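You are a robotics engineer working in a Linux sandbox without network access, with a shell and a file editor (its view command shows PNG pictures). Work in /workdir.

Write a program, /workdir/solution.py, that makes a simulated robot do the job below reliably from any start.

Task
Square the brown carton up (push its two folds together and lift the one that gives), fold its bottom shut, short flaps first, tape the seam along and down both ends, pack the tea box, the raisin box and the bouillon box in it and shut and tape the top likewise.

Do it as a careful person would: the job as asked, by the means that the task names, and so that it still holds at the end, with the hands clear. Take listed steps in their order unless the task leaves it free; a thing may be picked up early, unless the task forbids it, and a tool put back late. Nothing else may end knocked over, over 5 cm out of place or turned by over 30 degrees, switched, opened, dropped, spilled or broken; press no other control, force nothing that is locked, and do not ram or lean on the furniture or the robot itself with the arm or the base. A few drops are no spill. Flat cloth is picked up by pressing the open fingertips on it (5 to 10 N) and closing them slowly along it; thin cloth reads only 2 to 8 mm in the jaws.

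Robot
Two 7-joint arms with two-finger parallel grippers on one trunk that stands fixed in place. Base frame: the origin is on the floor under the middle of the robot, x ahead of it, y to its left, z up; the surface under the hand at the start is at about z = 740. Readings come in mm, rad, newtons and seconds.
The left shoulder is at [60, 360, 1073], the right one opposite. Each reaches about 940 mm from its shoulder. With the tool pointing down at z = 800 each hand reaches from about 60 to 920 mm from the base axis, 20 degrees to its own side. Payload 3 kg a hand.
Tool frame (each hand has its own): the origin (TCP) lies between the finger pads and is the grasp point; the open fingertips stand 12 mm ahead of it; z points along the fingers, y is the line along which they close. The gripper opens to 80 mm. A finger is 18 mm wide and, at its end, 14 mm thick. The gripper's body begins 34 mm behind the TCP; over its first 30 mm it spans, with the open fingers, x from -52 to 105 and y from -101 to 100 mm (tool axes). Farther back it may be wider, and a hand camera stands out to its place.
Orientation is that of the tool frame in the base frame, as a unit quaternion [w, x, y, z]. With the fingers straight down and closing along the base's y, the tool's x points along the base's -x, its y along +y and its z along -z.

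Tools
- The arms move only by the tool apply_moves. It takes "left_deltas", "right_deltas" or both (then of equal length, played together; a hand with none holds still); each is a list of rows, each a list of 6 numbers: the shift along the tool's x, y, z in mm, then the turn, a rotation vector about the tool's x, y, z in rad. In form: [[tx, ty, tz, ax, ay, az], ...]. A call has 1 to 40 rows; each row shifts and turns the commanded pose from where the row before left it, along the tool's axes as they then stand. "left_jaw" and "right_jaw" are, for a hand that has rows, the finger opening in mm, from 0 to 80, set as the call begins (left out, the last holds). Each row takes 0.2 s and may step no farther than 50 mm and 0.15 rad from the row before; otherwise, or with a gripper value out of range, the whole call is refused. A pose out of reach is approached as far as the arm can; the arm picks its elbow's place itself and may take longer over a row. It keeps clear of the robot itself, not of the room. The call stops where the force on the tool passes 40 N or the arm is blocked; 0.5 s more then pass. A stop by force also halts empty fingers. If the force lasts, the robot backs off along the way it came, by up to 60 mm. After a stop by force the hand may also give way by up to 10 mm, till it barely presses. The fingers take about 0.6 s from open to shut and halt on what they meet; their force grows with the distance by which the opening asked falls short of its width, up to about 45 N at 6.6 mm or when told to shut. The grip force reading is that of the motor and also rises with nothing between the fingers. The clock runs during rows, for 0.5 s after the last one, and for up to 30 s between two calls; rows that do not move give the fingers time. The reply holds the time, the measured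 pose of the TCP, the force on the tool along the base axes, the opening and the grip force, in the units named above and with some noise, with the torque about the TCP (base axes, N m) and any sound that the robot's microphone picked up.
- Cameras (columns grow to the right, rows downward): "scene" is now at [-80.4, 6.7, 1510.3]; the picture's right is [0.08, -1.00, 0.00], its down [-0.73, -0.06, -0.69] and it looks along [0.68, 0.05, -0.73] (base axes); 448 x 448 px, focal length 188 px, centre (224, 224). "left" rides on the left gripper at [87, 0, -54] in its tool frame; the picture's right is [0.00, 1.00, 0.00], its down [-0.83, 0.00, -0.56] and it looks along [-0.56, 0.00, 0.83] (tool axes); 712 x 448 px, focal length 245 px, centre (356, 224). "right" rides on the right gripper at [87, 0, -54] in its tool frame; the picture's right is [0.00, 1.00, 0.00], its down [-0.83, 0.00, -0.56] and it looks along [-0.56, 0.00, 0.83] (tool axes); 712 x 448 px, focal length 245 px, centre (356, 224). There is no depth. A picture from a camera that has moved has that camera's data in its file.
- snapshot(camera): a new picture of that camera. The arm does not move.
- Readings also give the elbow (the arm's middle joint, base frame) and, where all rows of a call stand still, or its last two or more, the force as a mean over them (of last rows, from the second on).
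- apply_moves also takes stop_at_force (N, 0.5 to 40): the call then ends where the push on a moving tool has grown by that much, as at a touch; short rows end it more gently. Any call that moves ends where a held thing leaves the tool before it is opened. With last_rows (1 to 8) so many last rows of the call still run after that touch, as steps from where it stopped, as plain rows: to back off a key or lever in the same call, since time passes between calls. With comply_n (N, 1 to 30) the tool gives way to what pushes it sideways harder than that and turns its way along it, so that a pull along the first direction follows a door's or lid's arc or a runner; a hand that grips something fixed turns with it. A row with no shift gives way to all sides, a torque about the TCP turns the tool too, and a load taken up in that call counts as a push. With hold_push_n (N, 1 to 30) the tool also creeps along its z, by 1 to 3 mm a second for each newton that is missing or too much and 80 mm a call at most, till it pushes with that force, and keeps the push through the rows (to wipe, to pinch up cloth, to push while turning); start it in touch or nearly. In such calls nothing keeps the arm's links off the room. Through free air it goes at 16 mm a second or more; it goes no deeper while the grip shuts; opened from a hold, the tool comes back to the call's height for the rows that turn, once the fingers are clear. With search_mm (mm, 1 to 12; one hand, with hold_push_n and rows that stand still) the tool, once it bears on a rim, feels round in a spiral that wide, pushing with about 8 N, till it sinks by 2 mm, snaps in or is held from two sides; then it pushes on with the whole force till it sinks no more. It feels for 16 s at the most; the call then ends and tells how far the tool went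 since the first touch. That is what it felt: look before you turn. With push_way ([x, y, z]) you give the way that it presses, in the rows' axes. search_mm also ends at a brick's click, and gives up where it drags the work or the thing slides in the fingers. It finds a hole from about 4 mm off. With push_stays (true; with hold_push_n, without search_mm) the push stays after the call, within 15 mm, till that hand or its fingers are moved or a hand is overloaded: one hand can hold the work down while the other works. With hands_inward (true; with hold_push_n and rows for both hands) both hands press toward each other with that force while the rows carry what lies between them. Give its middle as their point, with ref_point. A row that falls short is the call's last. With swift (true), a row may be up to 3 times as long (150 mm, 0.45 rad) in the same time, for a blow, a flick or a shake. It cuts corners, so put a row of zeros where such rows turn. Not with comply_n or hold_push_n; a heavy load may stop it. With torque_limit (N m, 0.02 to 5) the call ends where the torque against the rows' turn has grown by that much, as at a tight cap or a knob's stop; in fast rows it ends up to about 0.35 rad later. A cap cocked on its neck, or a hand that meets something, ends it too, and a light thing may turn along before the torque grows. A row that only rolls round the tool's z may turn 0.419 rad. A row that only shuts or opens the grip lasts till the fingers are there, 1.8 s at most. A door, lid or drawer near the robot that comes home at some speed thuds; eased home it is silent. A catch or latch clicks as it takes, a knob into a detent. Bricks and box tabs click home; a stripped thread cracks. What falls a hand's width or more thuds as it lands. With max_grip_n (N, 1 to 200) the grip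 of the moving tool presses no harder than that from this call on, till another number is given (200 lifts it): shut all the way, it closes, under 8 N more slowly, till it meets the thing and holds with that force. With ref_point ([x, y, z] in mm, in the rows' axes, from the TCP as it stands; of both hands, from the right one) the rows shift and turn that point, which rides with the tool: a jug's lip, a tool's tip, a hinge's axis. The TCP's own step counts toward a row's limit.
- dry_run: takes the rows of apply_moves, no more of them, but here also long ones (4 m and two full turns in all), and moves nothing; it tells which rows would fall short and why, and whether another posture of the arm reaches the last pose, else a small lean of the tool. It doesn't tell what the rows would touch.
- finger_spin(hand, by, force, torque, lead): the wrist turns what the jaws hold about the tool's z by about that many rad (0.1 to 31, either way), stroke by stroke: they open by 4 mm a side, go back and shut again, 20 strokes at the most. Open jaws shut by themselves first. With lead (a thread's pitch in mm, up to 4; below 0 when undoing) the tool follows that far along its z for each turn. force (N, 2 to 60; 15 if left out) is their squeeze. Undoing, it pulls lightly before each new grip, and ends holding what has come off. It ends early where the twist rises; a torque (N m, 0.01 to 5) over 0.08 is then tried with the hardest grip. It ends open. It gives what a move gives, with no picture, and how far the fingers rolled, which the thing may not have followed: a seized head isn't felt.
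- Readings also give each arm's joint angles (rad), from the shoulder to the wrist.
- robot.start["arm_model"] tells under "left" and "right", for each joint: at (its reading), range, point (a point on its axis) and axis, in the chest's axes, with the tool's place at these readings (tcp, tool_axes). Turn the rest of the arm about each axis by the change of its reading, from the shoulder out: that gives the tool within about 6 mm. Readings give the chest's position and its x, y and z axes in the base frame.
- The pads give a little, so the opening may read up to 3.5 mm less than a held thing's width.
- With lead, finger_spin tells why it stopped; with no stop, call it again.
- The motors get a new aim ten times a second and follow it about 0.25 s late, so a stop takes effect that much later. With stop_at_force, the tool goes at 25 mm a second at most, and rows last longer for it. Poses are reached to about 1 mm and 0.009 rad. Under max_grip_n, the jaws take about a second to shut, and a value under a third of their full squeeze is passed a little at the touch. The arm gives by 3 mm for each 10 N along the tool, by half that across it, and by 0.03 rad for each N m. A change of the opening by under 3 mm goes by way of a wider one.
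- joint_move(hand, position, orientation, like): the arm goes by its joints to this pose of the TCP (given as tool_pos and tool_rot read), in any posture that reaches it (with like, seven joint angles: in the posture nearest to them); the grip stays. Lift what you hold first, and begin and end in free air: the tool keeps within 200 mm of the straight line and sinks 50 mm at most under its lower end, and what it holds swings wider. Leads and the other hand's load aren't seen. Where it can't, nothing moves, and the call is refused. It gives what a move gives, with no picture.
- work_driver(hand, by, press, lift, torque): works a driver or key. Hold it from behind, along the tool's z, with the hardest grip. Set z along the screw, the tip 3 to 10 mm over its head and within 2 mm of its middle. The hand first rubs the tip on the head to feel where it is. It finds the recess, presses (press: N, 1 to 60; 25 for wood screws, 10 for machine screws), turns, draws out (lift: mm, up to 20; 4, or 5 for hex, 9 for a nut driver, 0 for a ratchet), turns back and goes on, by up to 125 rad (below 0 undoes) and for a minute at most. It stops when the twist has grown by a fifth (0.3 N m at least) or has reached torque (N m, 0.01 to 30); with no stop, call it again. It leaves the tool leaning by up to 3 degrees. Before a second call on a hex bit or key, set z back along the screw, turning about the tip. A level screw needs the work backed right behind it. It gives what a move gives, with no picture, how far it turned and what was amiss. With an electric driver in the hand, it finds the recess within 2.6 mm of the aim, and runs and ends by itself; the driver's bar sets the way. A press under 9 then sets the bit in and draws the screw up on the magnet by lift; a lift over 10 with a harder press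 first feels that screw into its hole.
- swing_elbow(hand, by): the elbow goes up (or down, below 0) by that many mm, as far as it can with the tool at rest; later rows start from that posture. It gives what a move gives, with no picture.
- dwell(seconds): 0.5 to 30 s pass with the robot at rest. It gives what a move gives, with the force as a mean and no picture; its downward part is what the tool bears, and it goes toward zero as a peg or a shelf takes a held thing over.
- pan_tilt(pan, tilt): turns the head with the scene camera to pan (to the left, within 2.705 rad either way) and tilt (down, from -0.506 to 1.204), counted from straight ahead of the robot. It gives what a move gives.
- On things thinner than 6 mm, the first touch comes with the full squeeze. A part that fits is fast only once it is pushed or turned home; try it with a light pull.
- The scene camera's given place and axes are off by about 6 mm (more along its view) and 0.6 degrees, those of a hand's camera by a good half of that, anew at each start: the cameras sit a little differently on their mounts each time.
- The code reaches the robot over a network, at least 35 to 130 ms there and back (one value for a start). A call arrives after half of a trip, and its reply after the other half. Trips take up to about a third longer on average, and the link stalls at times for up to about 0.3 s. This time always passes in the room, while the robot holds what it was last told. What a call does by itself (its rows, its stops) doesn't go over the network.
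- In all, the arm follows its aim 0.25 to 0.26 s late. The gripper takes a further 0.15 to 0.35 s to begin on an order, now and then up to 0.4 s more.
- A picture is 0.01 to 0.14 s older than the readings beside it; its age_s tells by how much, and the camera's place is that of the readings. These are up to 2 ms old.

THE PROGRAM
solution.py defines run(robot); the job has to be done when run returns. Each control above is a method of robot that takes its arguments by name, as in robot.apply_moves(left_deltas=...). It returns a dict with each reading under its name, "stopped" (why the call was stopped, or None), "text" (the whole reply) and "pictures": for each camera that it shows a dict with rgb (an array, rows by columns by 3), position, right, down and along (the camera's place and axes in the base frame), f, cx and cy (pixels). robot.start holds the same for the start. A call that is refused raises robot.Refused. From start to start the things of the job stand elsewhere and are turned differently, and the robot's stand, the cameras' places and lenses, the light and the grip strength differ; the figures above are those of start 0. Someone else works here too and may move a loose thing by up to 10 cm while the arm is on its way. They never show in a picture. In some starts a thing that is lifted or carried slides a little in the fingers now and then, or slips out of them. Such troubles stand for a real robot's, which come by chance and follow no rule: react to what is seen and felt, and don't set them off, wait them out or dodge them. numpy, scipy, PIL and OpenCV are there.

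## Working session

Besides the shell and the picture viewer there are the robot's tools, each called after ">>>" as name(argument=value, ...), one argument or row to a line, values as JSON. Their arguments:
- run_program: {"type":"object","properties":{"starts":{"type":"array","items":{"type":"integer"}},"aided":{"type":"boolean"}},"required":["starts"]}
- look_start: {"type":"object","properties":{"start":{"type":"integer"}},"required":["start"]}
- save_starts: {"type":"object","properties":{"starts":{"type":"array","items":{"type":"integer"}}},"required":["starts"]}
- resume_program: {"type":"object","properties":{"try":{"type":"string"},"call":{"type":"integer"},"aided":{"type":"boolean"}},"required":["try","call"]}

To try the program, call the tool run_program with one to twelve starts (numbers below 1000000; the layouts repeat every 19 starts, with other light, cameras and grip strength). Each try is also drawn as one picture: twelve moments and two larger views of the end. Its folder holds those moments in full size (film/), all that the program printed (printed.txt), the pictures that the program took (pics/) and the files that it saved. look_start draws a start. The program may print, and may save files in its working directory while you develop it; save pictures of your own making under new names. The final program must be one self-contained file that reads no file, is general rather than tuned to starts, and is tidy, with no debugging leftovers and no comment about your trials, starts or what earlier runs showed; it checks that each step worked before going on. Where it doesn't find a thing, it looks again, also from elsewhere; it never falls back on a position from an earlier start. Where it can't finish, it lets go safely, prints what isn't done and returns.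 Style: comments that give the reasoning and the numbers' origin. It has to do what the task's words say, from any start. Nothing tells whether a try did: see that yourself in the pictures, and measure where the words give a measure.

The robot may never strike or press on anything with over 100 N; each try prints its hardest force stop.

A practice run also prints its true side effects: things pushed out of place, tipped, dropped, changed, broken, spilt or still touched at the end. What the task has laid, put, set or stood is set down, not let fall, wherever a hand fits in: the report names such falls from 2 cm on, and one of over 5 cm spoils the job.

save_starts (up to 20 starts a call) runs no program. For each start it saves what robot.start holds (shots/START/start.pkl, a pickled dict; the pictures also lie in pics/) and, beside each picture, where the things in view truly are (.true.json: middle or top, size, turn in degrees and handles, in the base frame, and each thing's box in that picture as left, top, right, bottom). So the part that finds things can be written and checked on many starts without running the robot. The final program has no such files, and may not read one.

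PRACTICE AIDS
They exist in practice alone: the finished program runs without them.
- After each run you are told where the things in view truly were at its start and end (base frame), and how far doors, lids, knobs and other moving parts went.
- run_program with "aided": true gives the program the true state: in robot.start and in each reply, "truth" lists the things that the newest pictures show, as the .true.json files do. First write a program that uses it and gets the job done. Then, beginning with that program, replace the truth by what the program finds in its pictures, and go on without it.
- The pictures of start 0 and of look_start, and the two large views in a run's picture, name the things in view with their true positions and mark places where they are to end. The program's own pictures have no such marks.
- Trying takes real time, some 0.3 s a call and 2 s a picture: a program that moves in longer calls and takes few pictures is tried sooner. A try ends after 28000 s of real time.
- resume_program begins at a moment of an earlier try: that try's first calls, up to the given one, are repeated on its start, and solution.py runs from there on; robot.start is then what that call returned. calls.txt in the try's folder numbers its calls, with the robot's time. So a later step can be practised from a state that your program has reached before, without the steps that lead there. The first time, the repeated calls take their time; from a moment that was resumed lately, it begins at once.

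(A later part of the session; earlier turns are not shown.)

```bash
cd /workdir && sed -n 1,420p src/p4_job.py
```

```text
# ---------------------------------------------------------------- the job

# Where the hands go for the first look: x, y and the heading of the camera's side. Seeing the same
# things with the hand turned three ways tells how each camera sits on its mount.
SURVEY = [{"left": (590, 180, 180), "right": (590, -330, 180)},
          {"left": (620, 20, 230), "right": (620, -430, 130)},
          {"left": (690, 190, 100), "right": (690, -500, 260)}]
SEEN, SURE = 0.55, 0.75     # shares of its outline at which a thing counts as found, and the search ends
WORK_ROOM = 230.0   # the leaning hands and their cameras come low within this of the carton's middle
OVER_FLAPS = 950.0  # at this height a box clears the spread flaps, and the fingers the upright one
TAIL = 45.0         # the tape goes this far down each end: just short of half the wall, as on the placard
AT_WALL = END + BOARD / 2 + ROLLER_RADIUS   # from the carton's middle to the roller's axle when it touches an end
LOW = TABLE + 55.0  # the roller's height on the way: the gun is heavy, and is carried no higher than need be
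HOLD = 16.0         # pressed down this hard, the carton stays put under the roller
# For packing a box is held by its top 10 mm, with the camera tipped up, so that the hand stays over the rim.
PACKING_GRIP = {"leans": (-12,), "depth": -2.0}
# For each roll of a fallen gun: a turn that takes it past its tipping point, and the dip that puts its nose on the table.
RIGHTING = {-90: (50, 0), 90: (-50, 7), 180: (90, 28)}


def footprint(thing, frame=None):
    """The rectangle that a thing covers where it is, or would cover at `frame`."""
    corners = thing.frame().local(np.vstack(thing.parts(thing.state)))
    return (frame or thing.frame()).points(block(corners.min(axis=0), corners.max(axis=0))[[0, 2, 6, 4]])[:, :2]


def finger_room(box, frame=None):
    """The rectangle that the fingers need to come down on a box: 8 of play and 14 of finger on each side."""
    half = vec(14, box.size[1] / 2 + 24, 0)
    return (frame or box.frame()).points(block(-half, half)[[0, 2, 6, 4]])[:, :2]


def gap(first, second):
    """The widest gap between two rectangles across any of their sides; below 0 they overlap."""
    sides = np.array([corners[i + 1] - corners[i] for corners in (first, second) for i in (0, 1)])
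    a, b = (corners @ (sides.T / np.linalg.norm(sides, axis=1)) for corners in (first, second))
    return float(np.maximum(a.min(axis=0) - b.max(axis=0), b.min(axis=0) - a.max(axis=0)).max())


class Job:
    def __init__(self, robot):
        self.rig = Rig(robot)
        self.table = self.spot = self.clearing = self.gun_home = None
        self.carton = Carton("lying", False, 0, 0, 60, corner=178)
        self.carton.doubt[3:] = 0.01
        self.gun = Gun()
        self.boxes = [Box(name, size) for name, size in BOXES.items()]
        self.loads = {}         # hand: the pose at which it took up what it carries
        self.fresh_tape = False     # a strip is on that has not been looked at yet

    # ---- looking

    def find(self, thing, views):
        """Fits the thing where it was last, else near there, else anywhere. Returns whether it is seen."""
        best, found = SEEN, None
        for radius in (0, 40, 120, None):
            for guise in [{}] + thing.guises():
                guess = copy.deepcopy(thing)
                vars(guess).update(guise)
                quality = match(guess, views, radius, self.table) - 0.08 * bool(guise)
                if quality > best:
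                    best, found = quality, guess
                if best > SURE and radius == 0:
                    break
            if best > SURE:
                break
        if found:
            vars(thing).update(vars(found))
        return found is not None

    def look(self, *hands):
        views = self.rig.look(*hands)
        for view in views:
            view.leave_out_floor(self.table)
        return views

    def survey(self):
        """Finds the table's edges and the things on it, and how the cameras sit."""
        things, views = [self.carton, self.gun] + self.boxes, []
        for offset in (vec(0, 0, 1020), vec(-40, -70, 1110), vec(20, 70, 970)):
            for stops in SURVEY:
                self.rig.move([{hand: (vec(x, y, 0) + offset, leaning(heading(side), 0))
                                for hand, (x, y, side) in stops.items()}], jaws=both(0))
                views = views[-4:] + self.rig.look(*SIDES)
            self.rig.casts = {hand: view.cast for hand, view in zip(SIDES, views)}
            self.table = Table(views)
            for view in views:
                view.leave_out_floor(self.table)
            for thing in things:
                match(thing, views, None, self.table)
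            fit(things, views, (10, 8, 6, 4, 3), list(self.rig.mounts.values()))
            missing = [thing.name for thing in things if not self.find(thing, views)]
            if not missing:
                break
        else:
            raise Trouble("not to be seen: " + ", ".join(missing))
        # Near the front edge the arms reach the far end of the seam; to the right there is room for the boxes.
        self.spot = Frame(max(645, self.table.front + 92), -30)
        self.clearing = vec(self.table.front + 160, -470, 0)    # where a fallen gun is set right, ahead of the right arm
        # The flat carton's outline is the same after a half turn, but the slots between its upper
        # flaps lie off its middle, away from the fold that gives.
        frame = self.carton.frame()
        ahead, behind = (darkness(views, frame, end * (LENGTH - WIDTH) / 2) for end in (1, -1))
        print("SLOT", round(ahead, 2), round(behind, 2), frame.yaw)
        self.carton.state[2] = 90 + wrap(frame.yaw - 90 + 180 * (behind > ahead))

    def lookout(self, hand, rise=0.0):
        """A pose above and beside the work, from which the camera has the whole carton in view."""
        out = heading(180 - 65 * SIDES[hand])
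        height = self.carton.rim + 190 if self.carton.attitude == "standing" else 1050
        return self.spot.origin + 155 * out + (height + rise) * Z, leaning(out, 15)

    def step_aside(self, *hands):
        self.rig.move([{hand: shifted(self.lookout(hand), 230 * SIDES[hand] * Y) for hand in hands}])

    def see_carton(self, hands=tuple(SIDES)):
        for rise in (0, 70):
            self.rig.move([{hand: self.lookout(hand, rise) for hand in hands}], jaws=dict.fromkeys(hands, 0))
            for hand in hands:
                self.rig.unwind(hand)
            views = self.look(*hands)
            if self.find(self.carton, views):
                return views
        raise Trouble("the carton does not look as it should")

    @contextlib.contextmanager
    def leading_to(self, carton):
        """For work that should make the carton like this. Even if it is cut short, a look tells whether it did."""
        try:
            yield
        except Trouble as trouble:
            print("Cut short:", trouble)
            self.let_go()
        before, self.carton = self.carton, carton
        try:
            self.see_carton()
        except Trouble:
            self.carton = before
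            raise

    def feel(self, hands, axis, least, what):
        if min(abs(self.rig.force(hand) @ axis) for hand in hands) < least:
            raise Trouble(f"{what} is not under the fingers")

    # ---- handling loose things

    def gets_to(self, hand, pose, **margin):
        """Whether the arm reaches a pose at which the hand, fingers apart, is clear of the things on the table."""
        grid = np.array(list(itertools.product(np.linspace(0, 1, 9), repeat=3)))
        blocks = [part for thing in [self.carton] + self.boxes for part in thing.parts(thing.state)]
        points = np.vstack([part[0] + grid @ (part[[1, 2, 4]] - part[0]) for part in blocks]
                           + [self.gun.points(np.vstack([GUN_NOSE, GUN_REEL[GUN_REEL[:, 0] > 20]]), self.gun.state)])
        local = (points[points[:, 2] > TABLE + 12] - pose[0]) @ pose[1]
        brushes = any(np.all((low < local) & (local < high), axis=1).any() for low, high in HAND)
        return reaches(hand, pose, **margin) and not brushes

    def drag(self, hand, place, path, twist, jaw, depth):
        """Slides a thing over the table under the fingertips, which grip better than the table does."""
        out = (SHOULDERS[hand] - place) * (1, 1, 0)
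        poses = (with_point(HEEL, leaning(turn(Z, aside - twist / 2) @ out / norm(out), lean), place)
                 for aside in (0, 25, -25, 50, -50, 75, -75) for lean in (0, 10, 20, 30, 40))
        pose = next((pose for pose in poses if all(self.gets_to(hand, shifted(pose, up * Z)) for up in (0, 20))), None)
        if pose is None:
            raise Trouble("the fingers cannot get there")
        back = -45 * pose[1][:, 2]
        self.rig.go(hand, shifted(pose, 2 * back + 40 * Z), shifted(pose, back + 20 * Z), jaw=jaw)
        if self.rig.go(hand, shifted(pose, 20 * Z), shifted(pose, -12 * Z), stop_at_force=6):
            start, *stops = (Frame(*(place + by)[:2], twist * k / len(path)) for k, by in enumerate([0] + path))
            pressed = start.local(self.rig.pose(hand)[0] - depth * Z), pose[1]
            self.rig.go(hand, *(frame.pose(pressed) for frame in [start] + stops), step=8)
        self.rig.go(hand, *(shifted(self.rig.aim[hand], by) for by in (20 * Z, 2 * back + 40 * Z)))


    def hover(self, hand, thing, grasp, height=110):
        """Follows a thing till a picture shows it where it was thought: from over its grasp, if there is one."""
        for _ in range(6):
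            before, pose = thing.state.copy(), grasp()
            self.rig.go(hand, shifted(pose, height * Z) if pose else overlooking(hand, thing.frame().origin), jaw=80)
            if not self.find(thing, self.look(hand)):
                self.seek(hand, thing)
            elif norm(thing.state - before) < 12:
                return
        raise Trouble(f"the {thing.name} does not stay in its place")

    def seek(self, hand, thing):
        """Looks for a thing from several places, and in each way that it can lie."""
        views, stops = [], [stops[hand] for stops in SURVEY]
        poses = [(vec(x, y + 100 * SIDES[hand], 1040), leaning(heading(side), 0)) for x, y, side in stops]
        self.rig.go(hand, at_height(self.rig.aim[hand], 1040))
        for pose in poses + [self.lookout(hand, 50)]:
            self.rig.go(hand, pose)
            views = views[-1:] + self.look(hand)
            if self.find(thing, views):
                return
        raise Trouble(f"the {thing.name} is not to be seen")

    def take(self, hand, pose, width, force, lift):
        """Grips what is at the pose and lifts it. Returns whether it came along."""
        self.rig.go(hand, shifted(pose, 110 * Z), shifted(pose, 45 * Z), jaw=width + 16, step=20)
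        if not self.rig.go(hand, pose, stop_at_force=8) and abs(self.rig.grip(hand, 0, force) - width) < 6:
            self.loads[hand] = pose
            return self.carry(hand, shifted(pose, lift * Z))
        self.rig.grip(hand, width + 16)
        self.rig.go(hand, shifted(pose, 110 * Z))
        return False

    def carry(self, hand, *poses, **options):
        """Moves with a thing in the hand. Returns whether it is still there."""
        try:
            self.rig.go(hand, *poses, **{"step": 30, **options})
        except Trouble:
            # A stop halts empty fingers too, so only shutting them again tells whether they are empty.
            self.rig.go(hand, self.rig.aim[hand], jaw=0, rest=6)
            if self.rig.width(hand) > 12:
                raise
        if self.rig.width(hand) <= 12:
            print("Something slipped out of the", hand, "hand.")
            del self.loads[hand]
        return hand in self.loads

    def lower(self, hand, pose):
        """Brings what the hand carries down by feel, since it may have slid in the fingers."""
        height = np.clip(self.rig.aim[hand][0][2] - pose[0][2], 40, 200)
        return (self.carry(hand, shifted(pose, height * Z), shifted(pose, 40 * Z))
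                and self.carry(hand, shifted(pose, -6 * Z), stop_at_force=6))

    def release(self, hand, width):
        self.rig.grip(hand, min(width, 80))
        del self.loads[hand]

    def put(self, hand, pose):
        if self.lower(hand, pose):
            self.release(hand, self.rig.width(hand) + 16)
            self.rig.shift(hand, 110 * Z)

    def hold_on(self, box, leans=(0, 10, -10, 20, -20), depth=8.0):
        """A grip across the box's width, in the box's frame; None if the left arm or its fingers cannot get there."""
        if self.room(box, box.frame()) < -2:
            return None
        box.state[2] = 120 + wrap(box.state[2] - 120, 180)      # the half turn that suits the wrist
        holds = ((vec(0, 0, TABLE + box.size[2] - depth), leaning(X, lean)) for lean in leans)
        return next((hold for hold in holds if all(self.gets_to("left", box.frame().pose(shifted(hold, up * Z)))
                                                     for up in (0, 50))), None)

    def approach(self, box, **grip):
        """Hovers over a box, or as near as the hand gets. Returns the grip, if there is one."""
        def grasp():
            hold = self.hold_on(box, **grip)
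            return hold and box.frame().pose(hold)
        self.hover("left", box, grasp)
        return self.hold_on(box, **grip)

    def room(self, box, place, mine=finger_room, theirs=footprint):
        """The least gap between a rectangle of the box at that place and one of each other box."""
        return min((gap(mine(box, place), theirs(other)) for other in self.boxes if other is not box), default=math.inf)

    def parking_place(self, box):
        """The free place nearest the table's front left corner, with room for the fingers at every box."""
        half = box.size / 2
        for x in np.arange(self.table.front + half[1] + 15, 810, 4):
            for y in np.arange(min(self.table.left - half[0] - 8, 420), self.spot.origin[1] + WORK_ROOM + half[0], -8):
                place = Frame(x, y, 90)
                if (self.room(box, place, footprint) > 12 and self.room(box, place) > 2
                        and self.room(box, place, footprint, finger_room) > 2):
                    return place
        return None

    def pull_free(self, box):
        """Drags a box that is too far away, or too near something else, to where it can be gripped."""
        now, carton = box.frame(), footprint(self.carton)
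        berth = 90 if self.carton.attitude == "standing" else 20

        def cost(by):
            end = Frame(*(now.origin + by)[:2], now.yaw)
            x, y = footprint(box, end).T
            gaps = [x.min() - self.table.front, self.table.left - y.max(), gap(footprint(box, end), carton) - berth,
                    self.room(box, now.toward(end, 0.5), footprint), self.room(box, end, footprint), self.room(box, end)]
            too_far = max(0, norm((end.origin - SHOULDERS["left"])[:2]) - 770)
            return sum(3 * max(0, 6 - width) for width in gaps) + too_far + 0.1 * norm(by)

        by = min((length * heading(way) for length in (25, 50, 80) for way in range(0, 360, 20)), key=cost)
        far = {hand: norm((now.origin - SHOULDERS[hand])[:2]) for hand in SIDES}
        hand, idle = ("right", "left") if far["left"] > max(far["right"], 880) else ("left", "right")
        # The fingers press toward the arm's side, but 20 inside the edge, so that the box does not tip.
        inner = np.maximum(box.size[:2] / 2 - 20, 0)
        near = np.clip(0.06 * now.local(SHOULDERS[hand])[:2], -inner, inner)
        self.step_aside(idle)
        self.drag(hand, now.points((*near, TABLE + box.size[2])), [by], 0, jaw=0, depth=2)
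        self.step_aside("right")
        box.state[:2] += by[:2]

    def out_of_the_way(self, box):
        return (footprint(box)[:, 1].min() > self.spot.origin[1] + WORK_ROOM - 6
                and self.hold_on(box, **PACKING_GRIP) is not None)

    def park(self, box):
        """Takes a box one step toward the side of the table: drags it free, or carries it there."""
        hold = self.approach(box)
        if hold is None:
            return self.pull_free(box)
        place = self.parking_place(box)
        if place and self.take("left", box.frame().pose(hold), box.size[1], 25, lift=60):
            self.put("left", place.pose(hold))
            box.state[:] = *self.rig.aim["left"][0][:2], place.yaw
            if not self.find(box, self.look("left")):
                self.seek("left", box)

    def clear_room(self):
        """Parks the boxes that lie where the carton will be worked on, or too far away to be packed."""
        for _ in range(12):
            waiting = [box for box in self.boxes if not self.out_of_the_way(box)]
            if not waiting:
                return
            box = min(waiting, key=lambda other: (self.hold_on(other) is None, other.state[0]))
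            if not self.parking_place(box):
                # A box that lies askew at the side wastes room there.
                box = max(self.boxes, key=lambda other: (other not in waiting) * (1 + abs(cos(other.state[2]))))
            self.park(box)
        raise Trouble("the boxes are still in the way")

    # ---- setting the carton up

    def lay_straight(self):
        """Slides the flat carton to the work spot, with its folds left and right."""
        goal = Frame(self.table.front + 112, self.spot.origin[1] - 70, 90)
        for _ in range(8):
            self.see_carton()
            now = self.carton.frame()
            way, twist = goal.origin - now.origin, wrap(goal.yaw - now.yaw)
            if norm(way) < 15 and abs(twist) < 7:
                return
            # It is turned only at the spot, where its corners sweep nothing.
            twist = np.clip(twist, -50, 50) if norm(way) < 50 or abs(twist) < 8 else 0
            # Friction lets it turn much more easily while it also slides, so a turn goes by a detour.
            self.drag("right", now.origin + (TABLE + 2 * BOARD) * Z, [way / 2 - min(40, 3 * abs(twist)) * Y, way], twist, 80, 9)
            self.carton.state[:3] += *way[:2], twist
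        raise Trouble("the flat carton would not slide into place")

    def open_up(self):
        """Pushes the two folds together and lifts the right one, which gives, along its arc."""
        if self.carton.state[3] > 170:
            self.lay_straight()
        rig, fold, first = self.rig, (LENGTH + WIDTH) / 2, 178 - self.carton.state[3]
        x, y, _ = self.carton.frame().points((WIDTH / 2 * (cos(first) - 1), 0, 0))
        # As it opens the carton is slid to the right, so that the left hand's camera stays clear of the boxes.
        start, end = (Frame(x, at, self.carton.state[2] - 90) for at in (y, self.spot.origin[1] - 125))

        def left(frame, angle, push, up=0.0):
            # A push on the upper layer would hold the fold shut, so at first only the fingers' edges touch, on the
            # lower one. Then they leave the table, on which they would jam, and lean back as their wall comes over.
            z, lean, overhang = (np.interp(angle, (8, 20, 50, 65, 90, 100, 115), values) for values in (
                (1.8, 3.6, 4.5, 8, 13, 20, 35), (6, 5, 4, 11, 22, 31, 44), (0, 0.5, 1.5, 0.5, 2, 5, 18)))
            return frame.pose(with_point(TOE, leaning(Y, lean), (0, fold + overhang - push, TABLE + z + up)))

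        def right(frame, angle, push, up=0.0):
            return frame.pose(with_point(TOE - 7 * Z, leaning(-Y, -11 - angle / 4),
                                         (0, WIDTH * (1 - cos(angle)) + push - fold, TABLE + 9 + WIDTH * sin(angle) + up)))

        def hands(frame, angle, push, up=0.0):
            return {"left": left(frame, angle, push, up), "right": right(frame, angle, push, up + 4 * (angle < 10))}

        with self.leading_to(Carton("lying", False, *end.points((0, 30, 0))[:2], end.yaw + 90, corner=114)):
            rig.move([hands(start, first, -15, 110)], jaws=both(60))
            rig.move([hands(start, first, -10, 14)], step=20)
            rig.move([hands(start, first, -10, up) for up in (-1, 0)], step=2)
            # Only the flat carton needs a hard push, of about 20 N.
            arc = [hands(start.toward(end, np.interp(angle, (max(first, 60), 105), (0, 1))), angle,
                         np.interp(angle, (8, 20, 35, 60), (11, 9, 5, 2))) for angle in span(first, 115, 8)]
            rig.move(arc[:2], step=3, rest=5)
            rig.move(arc[2:7], step=7.5, rest=2)
            if abs(rig.force("right")[1]) > 23:
                rig.move(arc[6::-1] + [hands(start, first, -10)], step=7.5)
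                raise Trouble("the carton rises flat")
            rig.move(arc[7:] + [{"right": right(end, angle, 0)} for angle in (105, 95, 85, 75)], step=7.5)
            rig.move([{"left": shifted(rig.aim["left"], vec(0, 30, 130)), "right": shifted(rig.aim["right"], vec(0, -60, 60))}])
        if self.carton.state[3] > 130:
            raise Trouble("the carton fell flat again")

    def stand_up(self):
        """Takes the open sleeve between both hands and tips it onto one end, at the work spot."""
        rig, frame, spot = self.rig, self.carton.frame(90), self.spot
        squeeze, lying, standing = END - 3.5, BOARD + WIDTH / 2, TABLE + OPEN
        with self.leading_to(Carton("standing", False, *spot.origin[:2], 92, corner=78)):
            rig.move([clamp(frame, 0, TABLE + lying + 130, 180, -20), clamp(frame, 0, TABLE + lying, 145, -40)], jaws=both(50))
            rig.move([clamp(frame, 0, TABLE + lying, half, -40) for half in (135, 125, 118, 113, 109, 106, squeeze)])
            rig.move([clamp(frame.toward(spot, tip / 90), 0, TABLE + 8 + OPEN * sin(tip) + lying * cos(tip), squeeze, tip - 40)
                      for tip in span(0, 90, 5)] + [clamp(spot, 0, standing - 1, squeeze, 50)], step=6)
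            rig.move([clamp(spot, 0, standing, half, 50) for half in (107, 111, 116, 122, 130)]
                     + [clamp(spot, 0, standing + 60, 190, 20), clamp(spot, 0, standing + OPEN + 50, 190, 0)])

    def shear(self, by):
        """Pushes the end walls of the standing sleeve past each other, and brings it back to the work spot."""
        def hands(frame, angle, half, z=TABLE + OPEN):
            return {hand: frame.pose(with_point(TOE, leaning(side * Y, 45),
                                                (side * END * sin(angle), side * (half - END * (1 - cos(angle))), z)))
                    for hand, side in SIDES.items()}

        frame, spot, high, rooms = self.carton.frame(90), self.spot, TABLE + 2 * OPEN + 50, (30, 22, 15, 8, 3, -2)
        self.rig.move([hands(frame, 0, 190, high), hands(frame, 0, 160)], jaws=both(80))
        self.rig.move([hands(frame, 0, END + room) for room in rooms]
                      + [hands(frame, angle, END - 6) for angle in span(0, by, 3)], rest=3)
        self.rig.move([hands(spot.toward(frame, angle / by), angle, END - 6) for angle in span(by, 0, 3)]
                      + [hands(spot, 0, END + room) for room in rooms[::-1]] + [hands(spot, 0, 180, high)])
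        self.carton.state[:4] = *spot.origin[:2], 90, 90
        self.see_carton()

    def square(self):
        """Shears the sleeve past square by as much as its corners spring back: about 40 degrees, less on the way back."""
        shears = {"open": 38.0, "back": -22.0}
        for _ in range(4):
            way = "open" if self.carton.state[3] < 90 else "back"
            self.shear(shears[way])
            # Within 3 degrees of square the short flaps slide down between the long ones.
            skew = self.carton.state[3] - 90.5
            if abs(skew) < 3:
                return
            shears[way] -= skew
        raise Trouble("the carton would not stay square")
```

```bash
cd /workdir && sed -n 420,910p src/p4_job.py
```

```text
    # ---- shutting an end

    def fold_short_flaps(self):
        """Folds both short flaps well into the carton, so that they spring back no farther than half shut."""
        frame, crease = self.carton.frame(90), self.carton.middle + SHORT_CREASE

        def hands(fold, up=0.0, out=0.0):
            # Turned by 28 degrees, the gripper's body just passes between the upright long flaps.
            radius = np.interp(fold, (-50, -10, 90, 130), (60, 50, 48, 44))
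            return {hand: frame.pose(at_flap(vec(10, side * (END + out), crease + up), side * Y, fold, radius,
                                             turn(X, -45 * side) @ turn(Z, -28 * side) @ DOWN))
                    for hand, side in SIDES.items()}

        first = min(self.carton.flaps[:2]) - 15
        self.rig.move([hands(first, 110, 35), hands(first, 15, 35)], jaws=both(0))
        self.rig.move([hands(fold) for fold in span(first, 120, 6)], step=10, rest=4)
        self.feel(SIDES, Z, 2, "a short flap")
        self.rig.move([hands(fold) for fold in span(120, 15, 15)] + [hands(10, 60), hands(10, 130, 40)])
        self.carton.flaps[:2] = 60
        self.see_carton()

    def pinch(self, frame, up=0.0):
        """The right hand at the upright long flap on the carton's -b side."""
        return frame.pose((vec(0, -SIDE, self.carton.rim + 50 + up), DOWN))

    def pinch_flap(self):
        lean = 62 * sin(self.carton.flaps[3])
        frame = self.carton.frame()
        over = shifted(self.pinch(frame), frame.R @ (lean * Y))
        self.rig.go("right", shifted(over, 90 * Z), shifted(over, 50 * Z), jaw=50)
        if self.rig.go("right", over, self.pinch(frame), stop_at_force=12) or not 0.5 < self.rig.grip("right", 0) < 7:
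            raise Trouble("the long flap did not come between the fingers")

    def swivel(self, yaw):
        """Turns the carton by the pinched flap, and brings it back to the work spot."""
        start, end = self.carton.frame(), Frame(*self.spot.origin[:2], yaw)
        self.rig.go("right", *(self.pinch(start.toward(end, part), 0.5) for part in span(0, 1, 0.07)))
        self.rig.grip("right", 40)
        self.rig.shift("right", 80 * Z)
        self.carton.state[:3] = *end.origin[:2], yaw
        self.see_carton()

    def folding(self, hand, fold, up=0.0, out=0.0):
        """An open hand at the outside of the long flap on its side. The left one works toward the near end."""
        side, left = SIDES[hand], hand == "left"
        radius = np.interp(fold, (0, 40, 85), (60 if left else 69, 55, 50))
        return self.carton.frame().pose(at_flap(vec(-35 * left, side * (SIDE + out), self.carton.rim + up), side * Y,
                                                fold, radius, leaning(side * Y, 40 if left else 45)))

    def fold_long_flaps(self):
        """Folds the long flaps over the short ones, one after the other."""
        rig, flaps = self.rig, self.carton.flaps

        def holding(up):
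            return self.carton.frame().pose(with_point(HEEL, leaning(Y, 8), (0, 30, self.carton.rim + up)))

        # A left finger on each short flap keeps them under the long one, and the carton on the table.
        first = min(flaps[3], 10) - 20
        rig.move([{"left": holding(110), "right": self.folding("right", first, up=60, out=10)},
                  {"right": self.folding("right", first)}], jaws=both(80))
        if max(flaps[2:]) < 25:
            rig.go("left", *(holding(up) for up in [80, *span(55, -12 if self.carton.sealed else -3, 8)]))
        rig.go("right", *(self.folding("right", fold) for fold in span(first, 80, 5)), step=8)
        rig.go("left", holding(110))
        rig.go("right", self.folding("right", 92, up=-8), step=4)
        self.feel(["right"], Z, 6, "the first long flap")
        first = min(flaps[2], 10) - 20
        rig.go("left", self.folding("left", first, 110, 35), self.folding("left", first, 10, 35))
        rig.go("left", *(self.folding("left", fold) for fold in span(first, 85, 5)), step=12)
        # The left hand takes over both long flaps, so that the right one is free for the tape gun.
        rig.go("left", *(on_seam(self.carton.frame(), -45, 0, self.carton.rim + up) for up in (7, -6)), step=6)
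        rig.go("right", self.folding("right", 90, up=40), self.lookout("right"))
        rig.press("left", -Z, HOLD)
        flaps[:] = 90
        self.see_carton(["right"])

    def hold_down(self, x, y):
        above, near, on = (on_seam(self.carton.frame(), x, y, self.carton.rim + up) for up in (70, 12, -6))
        self.rig.go("left", above, near, jaw=80, step=25)
        self.rig.go("left", on, step=4, rest=3)
        self.rig.press("left", -Z, HOLD)

    # ---- taping

    def rolling(self, x, z, pitch, y=0.0):
        """The right hand with the gun upright, its roller at x and z from the seam's middle.

        The handle is tipped back by `pitch`, or by as much more as the arm needs to get there.
        """
        gun = turn(Y, -pitch) @ axes(-Y, -Z)
        pose = self.carton.frame().pose((vec(x, y, self.carton.rim + z) + gun @ (GUN_GRIP - GUN_ROLLER), gun @ GUN_HOLD))
        return pose if pitch >= 20 or reaches("right", pose) else self.rolling(x, z, pitch + 2, y)

    def roll_over(self, twist, dip):
        """Turns a fallen gun about its handle, on free table beside the carton, and lets it settle on its next side."""
        # The gripper's body, 101 to each side and 34 behind the TCP, has to stay off the table.
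        height = TABLE + 14 + 101 * abs(sin(twist)) - 34 * cos(twist)
        place, R = self.clearing + height * Z, turn(Y, dip) @ turn(X, twist) @ GUN_HOLD
        if self.lower("right", (place, R)):
            self.release("right", 80)
            aside = place - 160 * R[:, 2] * (0, 1, 1)
            self.rig.go("right", (aside, R), (aside + 100 * Z, R), step=20)
        self.gun.state[:3] = place[0] - self.gun.grip[0], place[1], 0

    def gun_grasp(self):
        """The pose in which to take the gun; None if it lies against the carton, too far off or the wrong way round."""
        grasp = self.gun.grasp()
        return grasp if abs(wrap(self.gun.state[2] - 20)) < 100 and self.gets_to("right", grasp, spare=0) else None

    def pull_gun_free(self):
        """Drags the gun by its reel onto free table, first away from the carton. There its handle is swung round."""
        gun = self.gun
        reel = gun.points(GUN_REEL, gun.state)
        top = vec(*reel.mean(axis=0)[:2], reel[:, 2].max())
        way = self.clearing - top * (1, 1, 0)
        if norm(way) > 70:
            if not self.gun_home:
                way *= 35 / norm(way)       # it has not fallen, so it is to end near where it lies
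            self.drag("right", top, [way * Y, way], 0, jaw=16, depth=4)
            gun.state[:2] += way[:2]
        else:
            end, swing = gun.points(GUN_GRIP - 80 * X, gun.state) + 8 * Z, np.clip(wrap(20 - gun.state[2]), -110, 110)
            self.drag("right", end, [turn(Z, by) @ (end - top) + top - end for by in span(0, swing, 15)], 0, jaw=0, depth=4)
            gun.state[2] += swing

    def fetch_gun(self):
        """Takes the gun up. After a slip it is found, set right and taken again."""
        for _ in range(12):
            # Only the red hub is sure to be known from close by.
            self.hover("right", self.gun, lambda: not self.gun.roll and self.gun_grasp(), height=160)
            grasp = self.gun_grasp()
            if grasp is None:
                self.pull_gun_free()
            elif self.gun.roll:
                if self.take("right", grasp, self.gun.width, 200, lift=80):
                    self.roll_over(*RIGHTING[self.gun.roll])
            else:
                self.gun_home = self.gun_home or grasp
                if self.take("right", grasp, self.gun.width, 200, lift=60):
                    self.loads["right"] = self.gun_home
                    return
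        raise Trouble("the tape gun would not come into the hand")

    def bring_gun(self):
        """Fetches the gun and brings it round to the carton's far end, upright."""
        for _ in range(4):
            self.fetch_gun()
            beside, corner = self.rolling(AT_WALL, LOW - self.carton.rim, 40, -260), self.rolling(AT_WALL + 25, -TAIL, 15, -110)
            if self.carry("right", beside, corner, self.rolling(AT_WALL + 15, -TAIL, 0)):
                # Unless the gun has slid by 20 or more, its handle is right under the lens, up to the picture's top.
                view, = self.look("right")
                if view.mask("red")[:10].mean() > 0.12:
                    return
                if self.carry("right", shifted(corner, 30 * Z), shifted(beside, 90 * Z)):
                    self.put("right", (self.clearing + (TABLE + GUN_HEIGHT) * Z, GUN_HOLD))
            self.see_carton(["right"])
        raise Trouble("the tape gun would not stay in the hand")

    def roll_tape(self):
        """Rolls one strip up the far end, along the seam and down the near end, and tears it off on the blade."""
        frame, rim, rig = self.carton.frame(), self.carton.rim, self.rig
        wall, top, slack = AT_WALL, AT_WALL - END, np.zeros(3)

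        def roll(*stations, step=6):
            rig.go("right", *(shifted(self.rolling(*station), slack) for station in stations), step=step, rest=5)

        def press(toward, least):
            slack[:] += rig.press("right", frame.R @ toward, least, weight)

        rig.press("left", -Z, HOLD)
        roll((wall + 15, -TAIL, 0))
        # The tape sticks from about 4 N on. The handle points along the push as nearly as the arm can reach.
        weight, width = rig.force("right"), rig.width("right")
        roll((wall - 6, -TAIL, 0))
        press(-X, 5.2)
        roll((wall - 6, -2, 0), (wall - 8, 6, 5), (wall - 17, 8, 8), (wall - 28, top - 6, 8))
        # In a weak grip the gun gives way, and the roller stays caught on the edge till it is eased up.
        while (rig.force("right") - weight) @ frame.R @ X > 3 or rig.width("right") > width + 1:
            slack[2] += 2.5
            if slack[2] > 18:
                raise Trouble("the roller does not get over the edge")
            roll((wall - 28, top - 6, 8))
        press(-Z, 7)
        roll((35, top - 6, 8), step=8)
        press(-Z, 7)
        # The tape holds the far half shut now, so the left hand makes way and comes down behind the roller.
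        rig.go("left", on_seam(frame, -45, 120, rim + 73), on_seam(frame, 35, 120, rim + 73))
        slack[:2] = 0
        roll((-85, top - 6, 14), step=10)
        press(-Z, 6)
        self.hold_down(55, 48)
        roll((1 - wall, top - 5, 30), (-9 - wall, 7, 40), (-9 - wall, -11, 85), (5 - wall, -11, 85), step=8)
        press(X, 6)
        roll((6 - wall, -TAIL, 85))
        press(X, 6)
        roll((-25 - wall, -TAIL, 85))
        for away in (70, 90, 110, 130, 150):
            roll((-away - wall, 5 - TAIL, 35), step=12)
            if rig.heard("snap"):
                break
        else:
            raise Trouble("the tape did not tear off")
        rig.go("left", on_seam(frame, 35, 120, rim + 110), self.lookout("left"))
        self.carry("right", self.rolling(-165, 5 - TAIL, 25, -125), self.rolling(-20, LOW - rim, 35, -240),
                   shifted(self.gun_home, 60 * Z))

    def taped(self):
        """Whether tape shows along the seam, down the far end and down the near one."""
        def deeper(view, strip):
            """How much deeper a brown the strip is than the card on both sides: 0.3 to 0.6 for tape."""
            middle, *beside = (np.median(view.read(view.tint, view.project(frame.points(
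                [(x, y + dy, rim + z) for x, z in strip for dy in (-8, 8)]))), axis=0) for y in (0, -55, 55))
            return min((middle - beside) @ heading(300)[:2])

        views = self.see_carton()
        frame, rim = self.carton.frame(), self.carton.rim
        self.rig.move([{"left": frame.pose((172 * heading(42) + (rim + 65) * Z, leaning(heading(42), -10))),
                        "right": frame.pose((150 * heading(205) + (rim + 65) * Z, leaning(heading(205), 0)))}])
        far, near = self.look(*SIDES)
        self.rig.move([{hand: self.lookout(hand) for hand in SIDES}])
        ends = [deeper(view, [(end * (END + BOARD / 2), -z) for z in range(16, 33, 4)]) for view, end in ((far, 1), (near, -1))]
        # Glare pales the glossy tape, so each stretch is judged by its better view, and two of seven are excused.
        seam = [max(deeper(view, [(x + dx, BOARD / 2) for dx in range(-12, 13, 4)]) for view in views)
                for x in range(-90, 91, 30)]
        print("TAPE", np.round(seam, 2).tolist(), np.round(ends, 2).tolist())
        return vec(sorted(seam)[2], *ends) > 0.13

    def put_gun_back(self):
        """Lays the gun where it was taken from, and picks it up once more if it fell short of there."""
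        for _ in range(3):
            if "right" not in self.loads:
                self.fetch_gun()
            self.put("right", self.gun_home)
            self.rig.go("right", shifted(self.gun_home, 170 * Z), jaw=80)
            if self.find(self.gun, self.look("right")):
                miss = row(self.gun_home, self.gun.grasp())
                if norm(miss[:3]) < 25 and norm(miss[3:]) < math.radians(12):
                    self.gun_home = None
                    return
        raise Trouble("the tape gun is not back in its place")

    def turn_round(self):
        """Turns the shut carton end for end between both hands, in the three strokes that the arms can reach."""
        def hands(frame, room, up=0.0):
            return clamp(frame, 0, self.carton.rim - 27 + up, half + room, 0, lean=15)

        for quarter, half, yaw in ((0, SIDE, 48), (90, END, 132), (180, SIDE, 180)):
            self.carton.state[2] = 70 + wrap(self.carton.state[2] - 70, 180)
            if self.carton.state[2] > yaw - 20:
                continue
            start, end = self.carton.frame(quarter), Frame(*self.spot.origin[:2], yaw - quarter)
            self.rig.move([hands(start, 30, 90), hands(start, 28)], jaws=both(50))
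            self.rig.move([hands(start, room) for room in (18, 11, 6, 1, -3.5)], rest=3)
            self.feel(SIDES, start.R @ Y, 3, "the carton")
            self.rig.move([hands(start.toward(end, part), -3.5, 1) for part in span(0, 1, 0.06)], step=12)
            self.rig.move([hands(end, room) for room in (3, 10, 28)] + [hands(end, 30, 90)])
            self.carton.state[:3] = *end.origin[:2], wrap(yaw, 180)
            self.see_carton()

    def tape(self):
        if abs(self.carton.state[2]) > 20:
            self.turn_round()
        for _ in range(3):
            if not self.fresh_tape:
                if min(self.carton.flaps[2:]) < 80 and self.rig.force("left")[2] < HOLD / 2:
                    self.fold_long_flaps()
                if self.rig.force("left")[2] < HOLD / 2:
                    self.hold_down(-45, 0)
                self.bring_gun()
                self.roll_tape()
                self.fresh_tape = True
            self.put_gun_back()
            seam, far_end, near_end = self.taped()
            self.fresh_tape = False
            if seam and near_end:
                if far_end:
                    return
                # At the far end the gun is a long lever, too long for a weak grip. At the near end it is not.
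                self.turn_round()
        raise Trouble("the tape does not cover the seam and both ends")

    def turn_seam_ahead(self):
        self.pinch_flap()
        self.swivel(0)

    # ---- packing

    def tip_over(self):
        """Tips the carton toward the robot by a quarter turn, which is all that the wrists have room for."""
        rig, frame, spot = self.rig, self.carton.frame(), self.spot
        squeeze, on_end = SIDE - 3.5, LENGTH / 2 + BOARD
        # Where the hands hold, and how high that is before and after. The second hold is
        # 12 nearer the opening, so that the grippers end clear of the table.
        x, before, below, attitude = {"standing": (0, OPEN, on_end, "on end"),
                                      "on end": (12, on_end, SEALED + 12, "standing")}[self.carton.attitude]
        with self.leading_to(Carton(attitude, True, *spot.origin[:2], 0)):
            rig.move([clamp(frame, x, 1020, 170, 10), clamp(frame, x, TABLE + before, 120, 50)], jaws=both(50))
            rig.move([clamp(frame, x, TABLE + before, half, 50) for half in (105, 95, 88, 83, 78, squeeze)], rest=3)
            self.feel(SIDES, Y, 3, "the carton")
            rig.move([clamp(frame.toward(spot, tip / 90), x * (1 - tip / 90), TABLE + 6 + before * cos(tip) + below * sin(tip),
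                            squeeze, 50 - tip) for tip in span(0, 90, 6)], step=8)
            rig.move([clamp(spot, 0, TABLE + below, half, -40) for half in (squeeze, 83)], step=3)
            rig.move([clamp(spot, 0, TABLE + below, 97, -40), clamp(spot, 0, 920, 115, -20), clamp(spot, 0, 1000, 140, 0)])

    def bend_out(self, frame, hands, half, crease, farthest, leans):
        """Bends flaps outward so far that they stay out, since the hand is wider than the opening."""
        def at(fold, up=0.0):
            lean = np.interp(fold, (-120, 0), leans)
            return {hand: frame.pose(at_flap(vec(0, SIDES[hand] * half, self.carton.middle + crease + up),
                                             SIDES[hand] * Y, fold, 56, leaning(SIDES[hand] * Y, lean), inside=True))
                    for hand in hands}

        self.rig.move([at(4, 70)], jaws=dict.fromkeys(hands, 70))
        self.rig.move([at(fold) for fold in span(4, farthest, 6)], step=10, rest=4)
        self.feel(hands, Z, 1.5, "a flap")
        self.rig.move([at(fold) for fold in span(farthest, -30, 15)] + [at(-30, 80)])

    def spread_long_flap(self):
        """Bends one long flap out and turns it toward the robot. The other stays upright, to hold the carton by."""
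        self.pinch_flap()
        if self.carton.flaps[2] > -40:
            self.bend_out(self.carton.frame(), ["left"], SIDE, LONG_CREASE, -130, (15, 36))
            self.rig.go("left", shifted(self.lookout("left"), 100 * Y))
            self.carton.flaps[2] = -66
        self.swivel(90)

    def spread_short_flaps(self):
        self.bend_out(self.carton.frame(90), SIDES, END, SHORT_CREASE, -120, (25, 25))
        self.carton.flaps[:2] = -60
        self.see_carton()

    def within(self, y, z, roll=0.0, yaw=0.0):
        """The left hand in the carton, z above its floor. Off the middle it has to roll, for its body to clear the wall."""
        return self.carton.frame(90).pose((vec(-4, y, TABLE + 2 * BOARD + z), turn(Z, yaw) @ turn(X, roll) @ leaning(-X, -12)))

    def stow(self, box, side):
        """Sets the box in the hand down: at the carton's right end (side -1), its left end (1) or between (0).

        Returns whether it stayed in the hand till then.
        """
        roll, width = 22 * side, self.rig.width("left")
        pose = self.within(48 * side, (box.size.min() + 2) * cos(roll) + width / 2 * abs(sin(roll)), roll)
        if not (self.carry("left", at_height(self.rig.aim["left"], OVER_FLAPS), at_height(pose, OVER_FLAPS), shifted(pose, 110 * Z))
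                and self.carry("left", shifted(pose, -4 * Z), stop_at_force=5)):
            return False
        if self.rig.pose("left")[0][2] > self.carton.rim - 12:
            raise Trouble(f"the {box.name} does not go down into the carton")
        self.release("left", width + 7)
        return True

    def look_inside(self, box):
        """The box's y and yaw in the carton; None unless its colour covers a third of its smaller face there."""
        self.rig.go("left", at_height(self.rig.aim["left"], OVER_FLAPS))
        self.see_carton(["left"])
        frame = self.carton.frame(90)
        self.rig.go("left", frame.pose((vec(65, 0, 1000), DOWN)), jaw=80)
        view, = self.look("left")
        floor = np.array([(x, y, TABLE + 40) for x in range(-74, 75, 2) for y in range(-104, 105, 2)])
        blot = floor[view.read(view.mask(*box.colours).astype(np.float32), view.project(frame.points(floor))) > 0.5]
        if 4 * len(blot) < box.size[0] * box.size.min() / 3:
            return None
        (xx, xy), (_, yy) = np.cov(blot[:, :2].T)
        print("AREA", box.name, 4 * len(blot), blot.mean(axis=0), math.degrees(math.atan2(2 * xy, xx - yy)) / 2)
        return blot[:, 1].mean(), math.degrees(math.atan2(2 * xy, xx - yy)) / 2

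    def touch_inside(self, pose, jaw):
        """Lowers the empty hand into the carton till it touches something. Returns how far short of the pose it stays."""
        self.rig.go("left", at_height(pose, OVER_FLAPS), shifted(pose, 110 * Z), jaw=jaw)
        self.rig.go("left", pose, stop_at_force=4)
        return self.rig.pose("left")[0][2] - pose[0][2]

    def slide_inside(self, start, end):
        """Slides the box that lies at y = start in the carton, under the shut fingertips, which touch 8 inside the TCP."""
        side = np.sign(start)
        poses = [self.within(y + 8 * side, 40, 25 * side) for y in (start, end)]
        pressed = self.touch_inside(poses[0], 0) - 2.5
        self.rig.go("left", *(shifted(pose, pressed * Z) for pose in poses), step=6)

    def retrieve(self, box, side):
        """Grips a box that has slipped into the carton, in the middle, where alone the hand fits. Returns whether it could."""
        if side > 0:
            self.slide_inside(-42, -74)     # the first box is as high as this one, and in a finger's way
        for _ in range(7):
            seen = self.look_inside(box)
            if not seen or norm(self.carton.frame().origin - self.spot.origin) > 40:
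                break
            y, yaw = seen
            if abs(y) > 35:
                self.slide_inside(np.clip(1.2 * y, -76, 76), 24 * np.sign(y))
                continue
            # A finger that lands on the box rakes it toward the middle as it shuts, and the hand turns it straight.
            opening, depth = min(80, np.median(box.size) + 14 + abs(y) + abs(yaw) / 4), box.size.min() + 2
            short = self.touch_inside(self.within(0, depth, yaw=np.clip(yaw, -18, 18)), opening)
            jaw, up = (0, short + 1) if short < 6 else (opening - np.clip(2 * abs(y), 16, 50), short - 1.5)
            self.rig.go("left", self.within(0, depth + up), jaw=jaw, max_grip_n=25, rest=8)
            if self.rig.width("left") > jaw + 5 and self.rig.grip("left", 0, 25) > 12:
                self.loads["left"] = box.home
                return True
        print(f"The {box.name} stays in the carton as it fell.")
        return False


    def fetch_box(self, box):
        """Lifts a box and turns it for packing before it comes over the flaps. Returns whether it is in the hand."""
        self.step_aside(*SIDES)
        hold = self.approach(box, **PACKING_GRIP)
        if hold is None:
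            self.park(box)
            return False
        box.home = box.frame().pose(hold)
        return (self.take("left", box.home, box.size[1], 25, lift=OVER_FLAPS - hold[0][2])
                and self.carry("left", at_height(self.within(210, 0), OVER_FLAPS)))

    def pack(self, name, side):
        box, set_down = next(box for box in self.boxes if name in box.colours), False
        for _ in range(9):
            inside = box.home and self.look_inside(box)
            if inside and (set_down or not self.retrieve(box, side)):
                return self.boxes.remove(box)
            set_down = (inside or self.fetch_box(box)) and self.stow(box, side)
        raise Trouble(f"the {box.name} is not in the carton")

    # ---- when a step fails

    def let_go(self):
        """Backs both hands out of the work, and sets what they carry down where it came from."""
        for hand in reversed(SIDES):
            if hand in self.loads and self.carry(hand, *(shifted(self.rig.aim[hand], by) for by in (70 * Z, 120 * Z - 50 * X))):
                self.put(hand, self.loads[hand])
        for hand in SIDES:
            if 1.5 < self.rig.width(hand) < 12:
                self.rig.grip(hand, 30)
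        backed = {hand: shifted(pose, -50 * pose[1][:, 2]) for hand, pose in self.rig.aim.items()}
        self.rig.move([backed, {hand: shifted(pose, max(0, 1050 - pose[0][2]) * Z) for hand, pose in backed.items()}], step=15)

    def attempt(self, name, step):
        """Does a step, and after a mishap takes a fresh look and does it again, twice at most."""
        for _ in range(2):
            try:
                return step()
            except Trouble as trouble:
                print(f"Trying again to {name}: {trouble}")
            self.let_go()
            if self.spot:
                self.see_carton()
        return step()

    def steps(self):
        def shutting(end):
            return [(f"fold the {end}'s short flaps", self.fold_short_flaps),
                    (f"turn the {end}'s seam ahead", self.turn_seam_ahead),
                    (f"fold the {end}'s long flaps", self.fold_long_flaps),
                    (f"tape the {end}", self.tape)]

        return [("find the things", self.survey),
                ("make room", self.clear_room),
                ("open the carton", self.open_up),
                ("stand it up", self.stand_up),
                ("square it", self.square),
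                *shutting("bottom"),
                ("tip the carton on end", self.tip_over),
                ("tip it onto its bottom", self.tip_over),
                ("spread a long flap", self.spread_long_flap),
                ("spread the short flaps", self.spread_short_flaps),
                *((f"pack the {name} box", functools.partial(self.pack, name, side)) for name, side in zip(BOXES, (-1, 1, 0))),
                *shutting("top")]


def run(robot):
    job = Job(robot)
    steps = job.steps()
    for number, (name, step) in enumerate(steps):
        try:
            job.attempt(name, step)
        except Trouble as trouble:
            print(f"Could not {name}: {trouble}")
            print("Not done:", "; ".join(name for name, _ in steps[number:]))
            try:
                job.let_go()
            except Trouble as hindrance:
                print("Could not clear the hands:", hindrance)
            return
    print("The carton is packed and taped.")
```

```bash
cd /workdir && cat dev/build.py dev/x_boxdrop.py dev/bx.sh dev/sum.sh dev/ed.py; ls; ls tries | tail -20
```

```text
#!/usr/bin/env python3
# build.py final | build.py LAST [trydir stage] [+extra.py]
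import sys,glob,pickle,base64
src=''.join(open(f).read()+('\n' if i<3 else '') for i,f in enumerate(sorted(glob.glob('/workdir/src/p*.py'))))
a=[x for x in sys.argv[1:] if x[0]!='+']; ex=[x[1:] for x in sys.argv[1:] if x[0]=='+']
if a[0]!='final':
    res=[]
    for t,k in zip(a[1::2],a[2::2]):
        f=glob.glob(f'/workdir/runs/{t}*/**/state.pkl',recursive=True)[0]; st=pickle.load(open(f,'rb'))['states'][int(k)] if int(k)<100 else pickle.load(open(f.replace('state.pkl','drops.pkl'),'rb'))[int(k)]
        res.append(base64.b64encode(st)); print(f.split('/')[3],'resume at call',pickle.loads(st)[1])
    src+=open('/workdir/dev/wrap.py').read()+f'LAST={a[0]}\nRESUME={res!r}\n'+''.join(open(e).read() for e in ex)
open('/workdir/solution.py','w').write(src); compile(src,'s','exec')

# deliberate drops of each box on its way into the carton
_stow, _done = Job.stow, set()
def stow(self, box, side):
    if box.name not in _done:
        _done.add(box.name); rig = self.rig
        y, z = DROPAT[box.colours[0]]
        if self.carry("left", at_height(self.within(y, 0, 22 * side * (210 - y) / (210 - 48 * side)), OVER_FLAPS), at_height(self.within(y, 0, 22 * side * (210 - y) / (210 - 48 * side)), z)):
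            rig.go("left", rig.aim["left"], jaw=70, rest=6); rig.go("left", rig.aim["left"], jaw=0, rest=4); del self.loads["left"]
        print("== DROP", box.name, y, z)
        return False
    return _stow(self, box, side)
Job.stow = stow
DROPAT = dict(raisin=(90, 950), bouillon=(48, 900), tea=(40, 950))
#!/bin/bash
cd /workdir; date +%T; d=${1:-$(ls runs | tail -1)}; grep -E '^== |STOP|NO q|slipped|TOUCH|>>|Trace|Error|Trying|AREA|as it fell|retrieve|slide_in|drag|release' runs/$d/log.txt | sed 's/ q\[.*\]//; s/ err(.*//; s/ carton([^ ]*//; s/ [A-Z][a-zA-Z]=[-0-9]*//g; s/(the readings.*//; s/ [0-9]*s / /; s/\(\.[0-9]\)[0-9]*/\1/g' | cut -c1-150
#!/bin/bash
/workdir/dev/show.sh 0 $1 | sed 's/(the readings are from after the stop); the commanded pose is now the measured one//; s/; the commanded pose is now the measured one//; s/the force on the tool passed its limit//; s/approached as far as the arm can//' | cut -c1-230
import glob
def ed(n,*pairs):
    p=glob.glob(f'/workdir/src/p{n}*.py')[0] if isinstance(n,int) else n; s=open(p).read()
    for a,b in zip(pairs[::2],pairs[1::2]):
        if s.count(a)!=1: print('!! count',s.count(a),a[:70]); continue
        s=s.replace(a,b)
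    open(p,'w').write(s)
def method(n,name,text):
    """replace a whole def (method or function) by text"""
    import re
    p=glob.glob(f'/workdir/src/p{n}*.py')[0]; L=open(p).read().split('\n')
    i=[k for k,l in enumerate(L) if re.match(rf'( {{4}})?def {name}\(',l)]
    if len(i)!=1: print('!! def',name,len(i)); return
    i=i[0]; ind=len(L[i])-len(L[i].lstrip()); j=i+1
    while j<len(L) and (not L[j].strip() or len(L[j])-len(L[j].lstrip())>ind): j+=1
    while not L[j-1].strip(): j-=1
    L[i:j]=text.strip('\n').split('\n') if text.strip() else []; open(p,'w').write('\n'.join(L))
dev
pics
runs
shots
solution.py
src
start0ls: cannot access 'tries': No such file or directory
```

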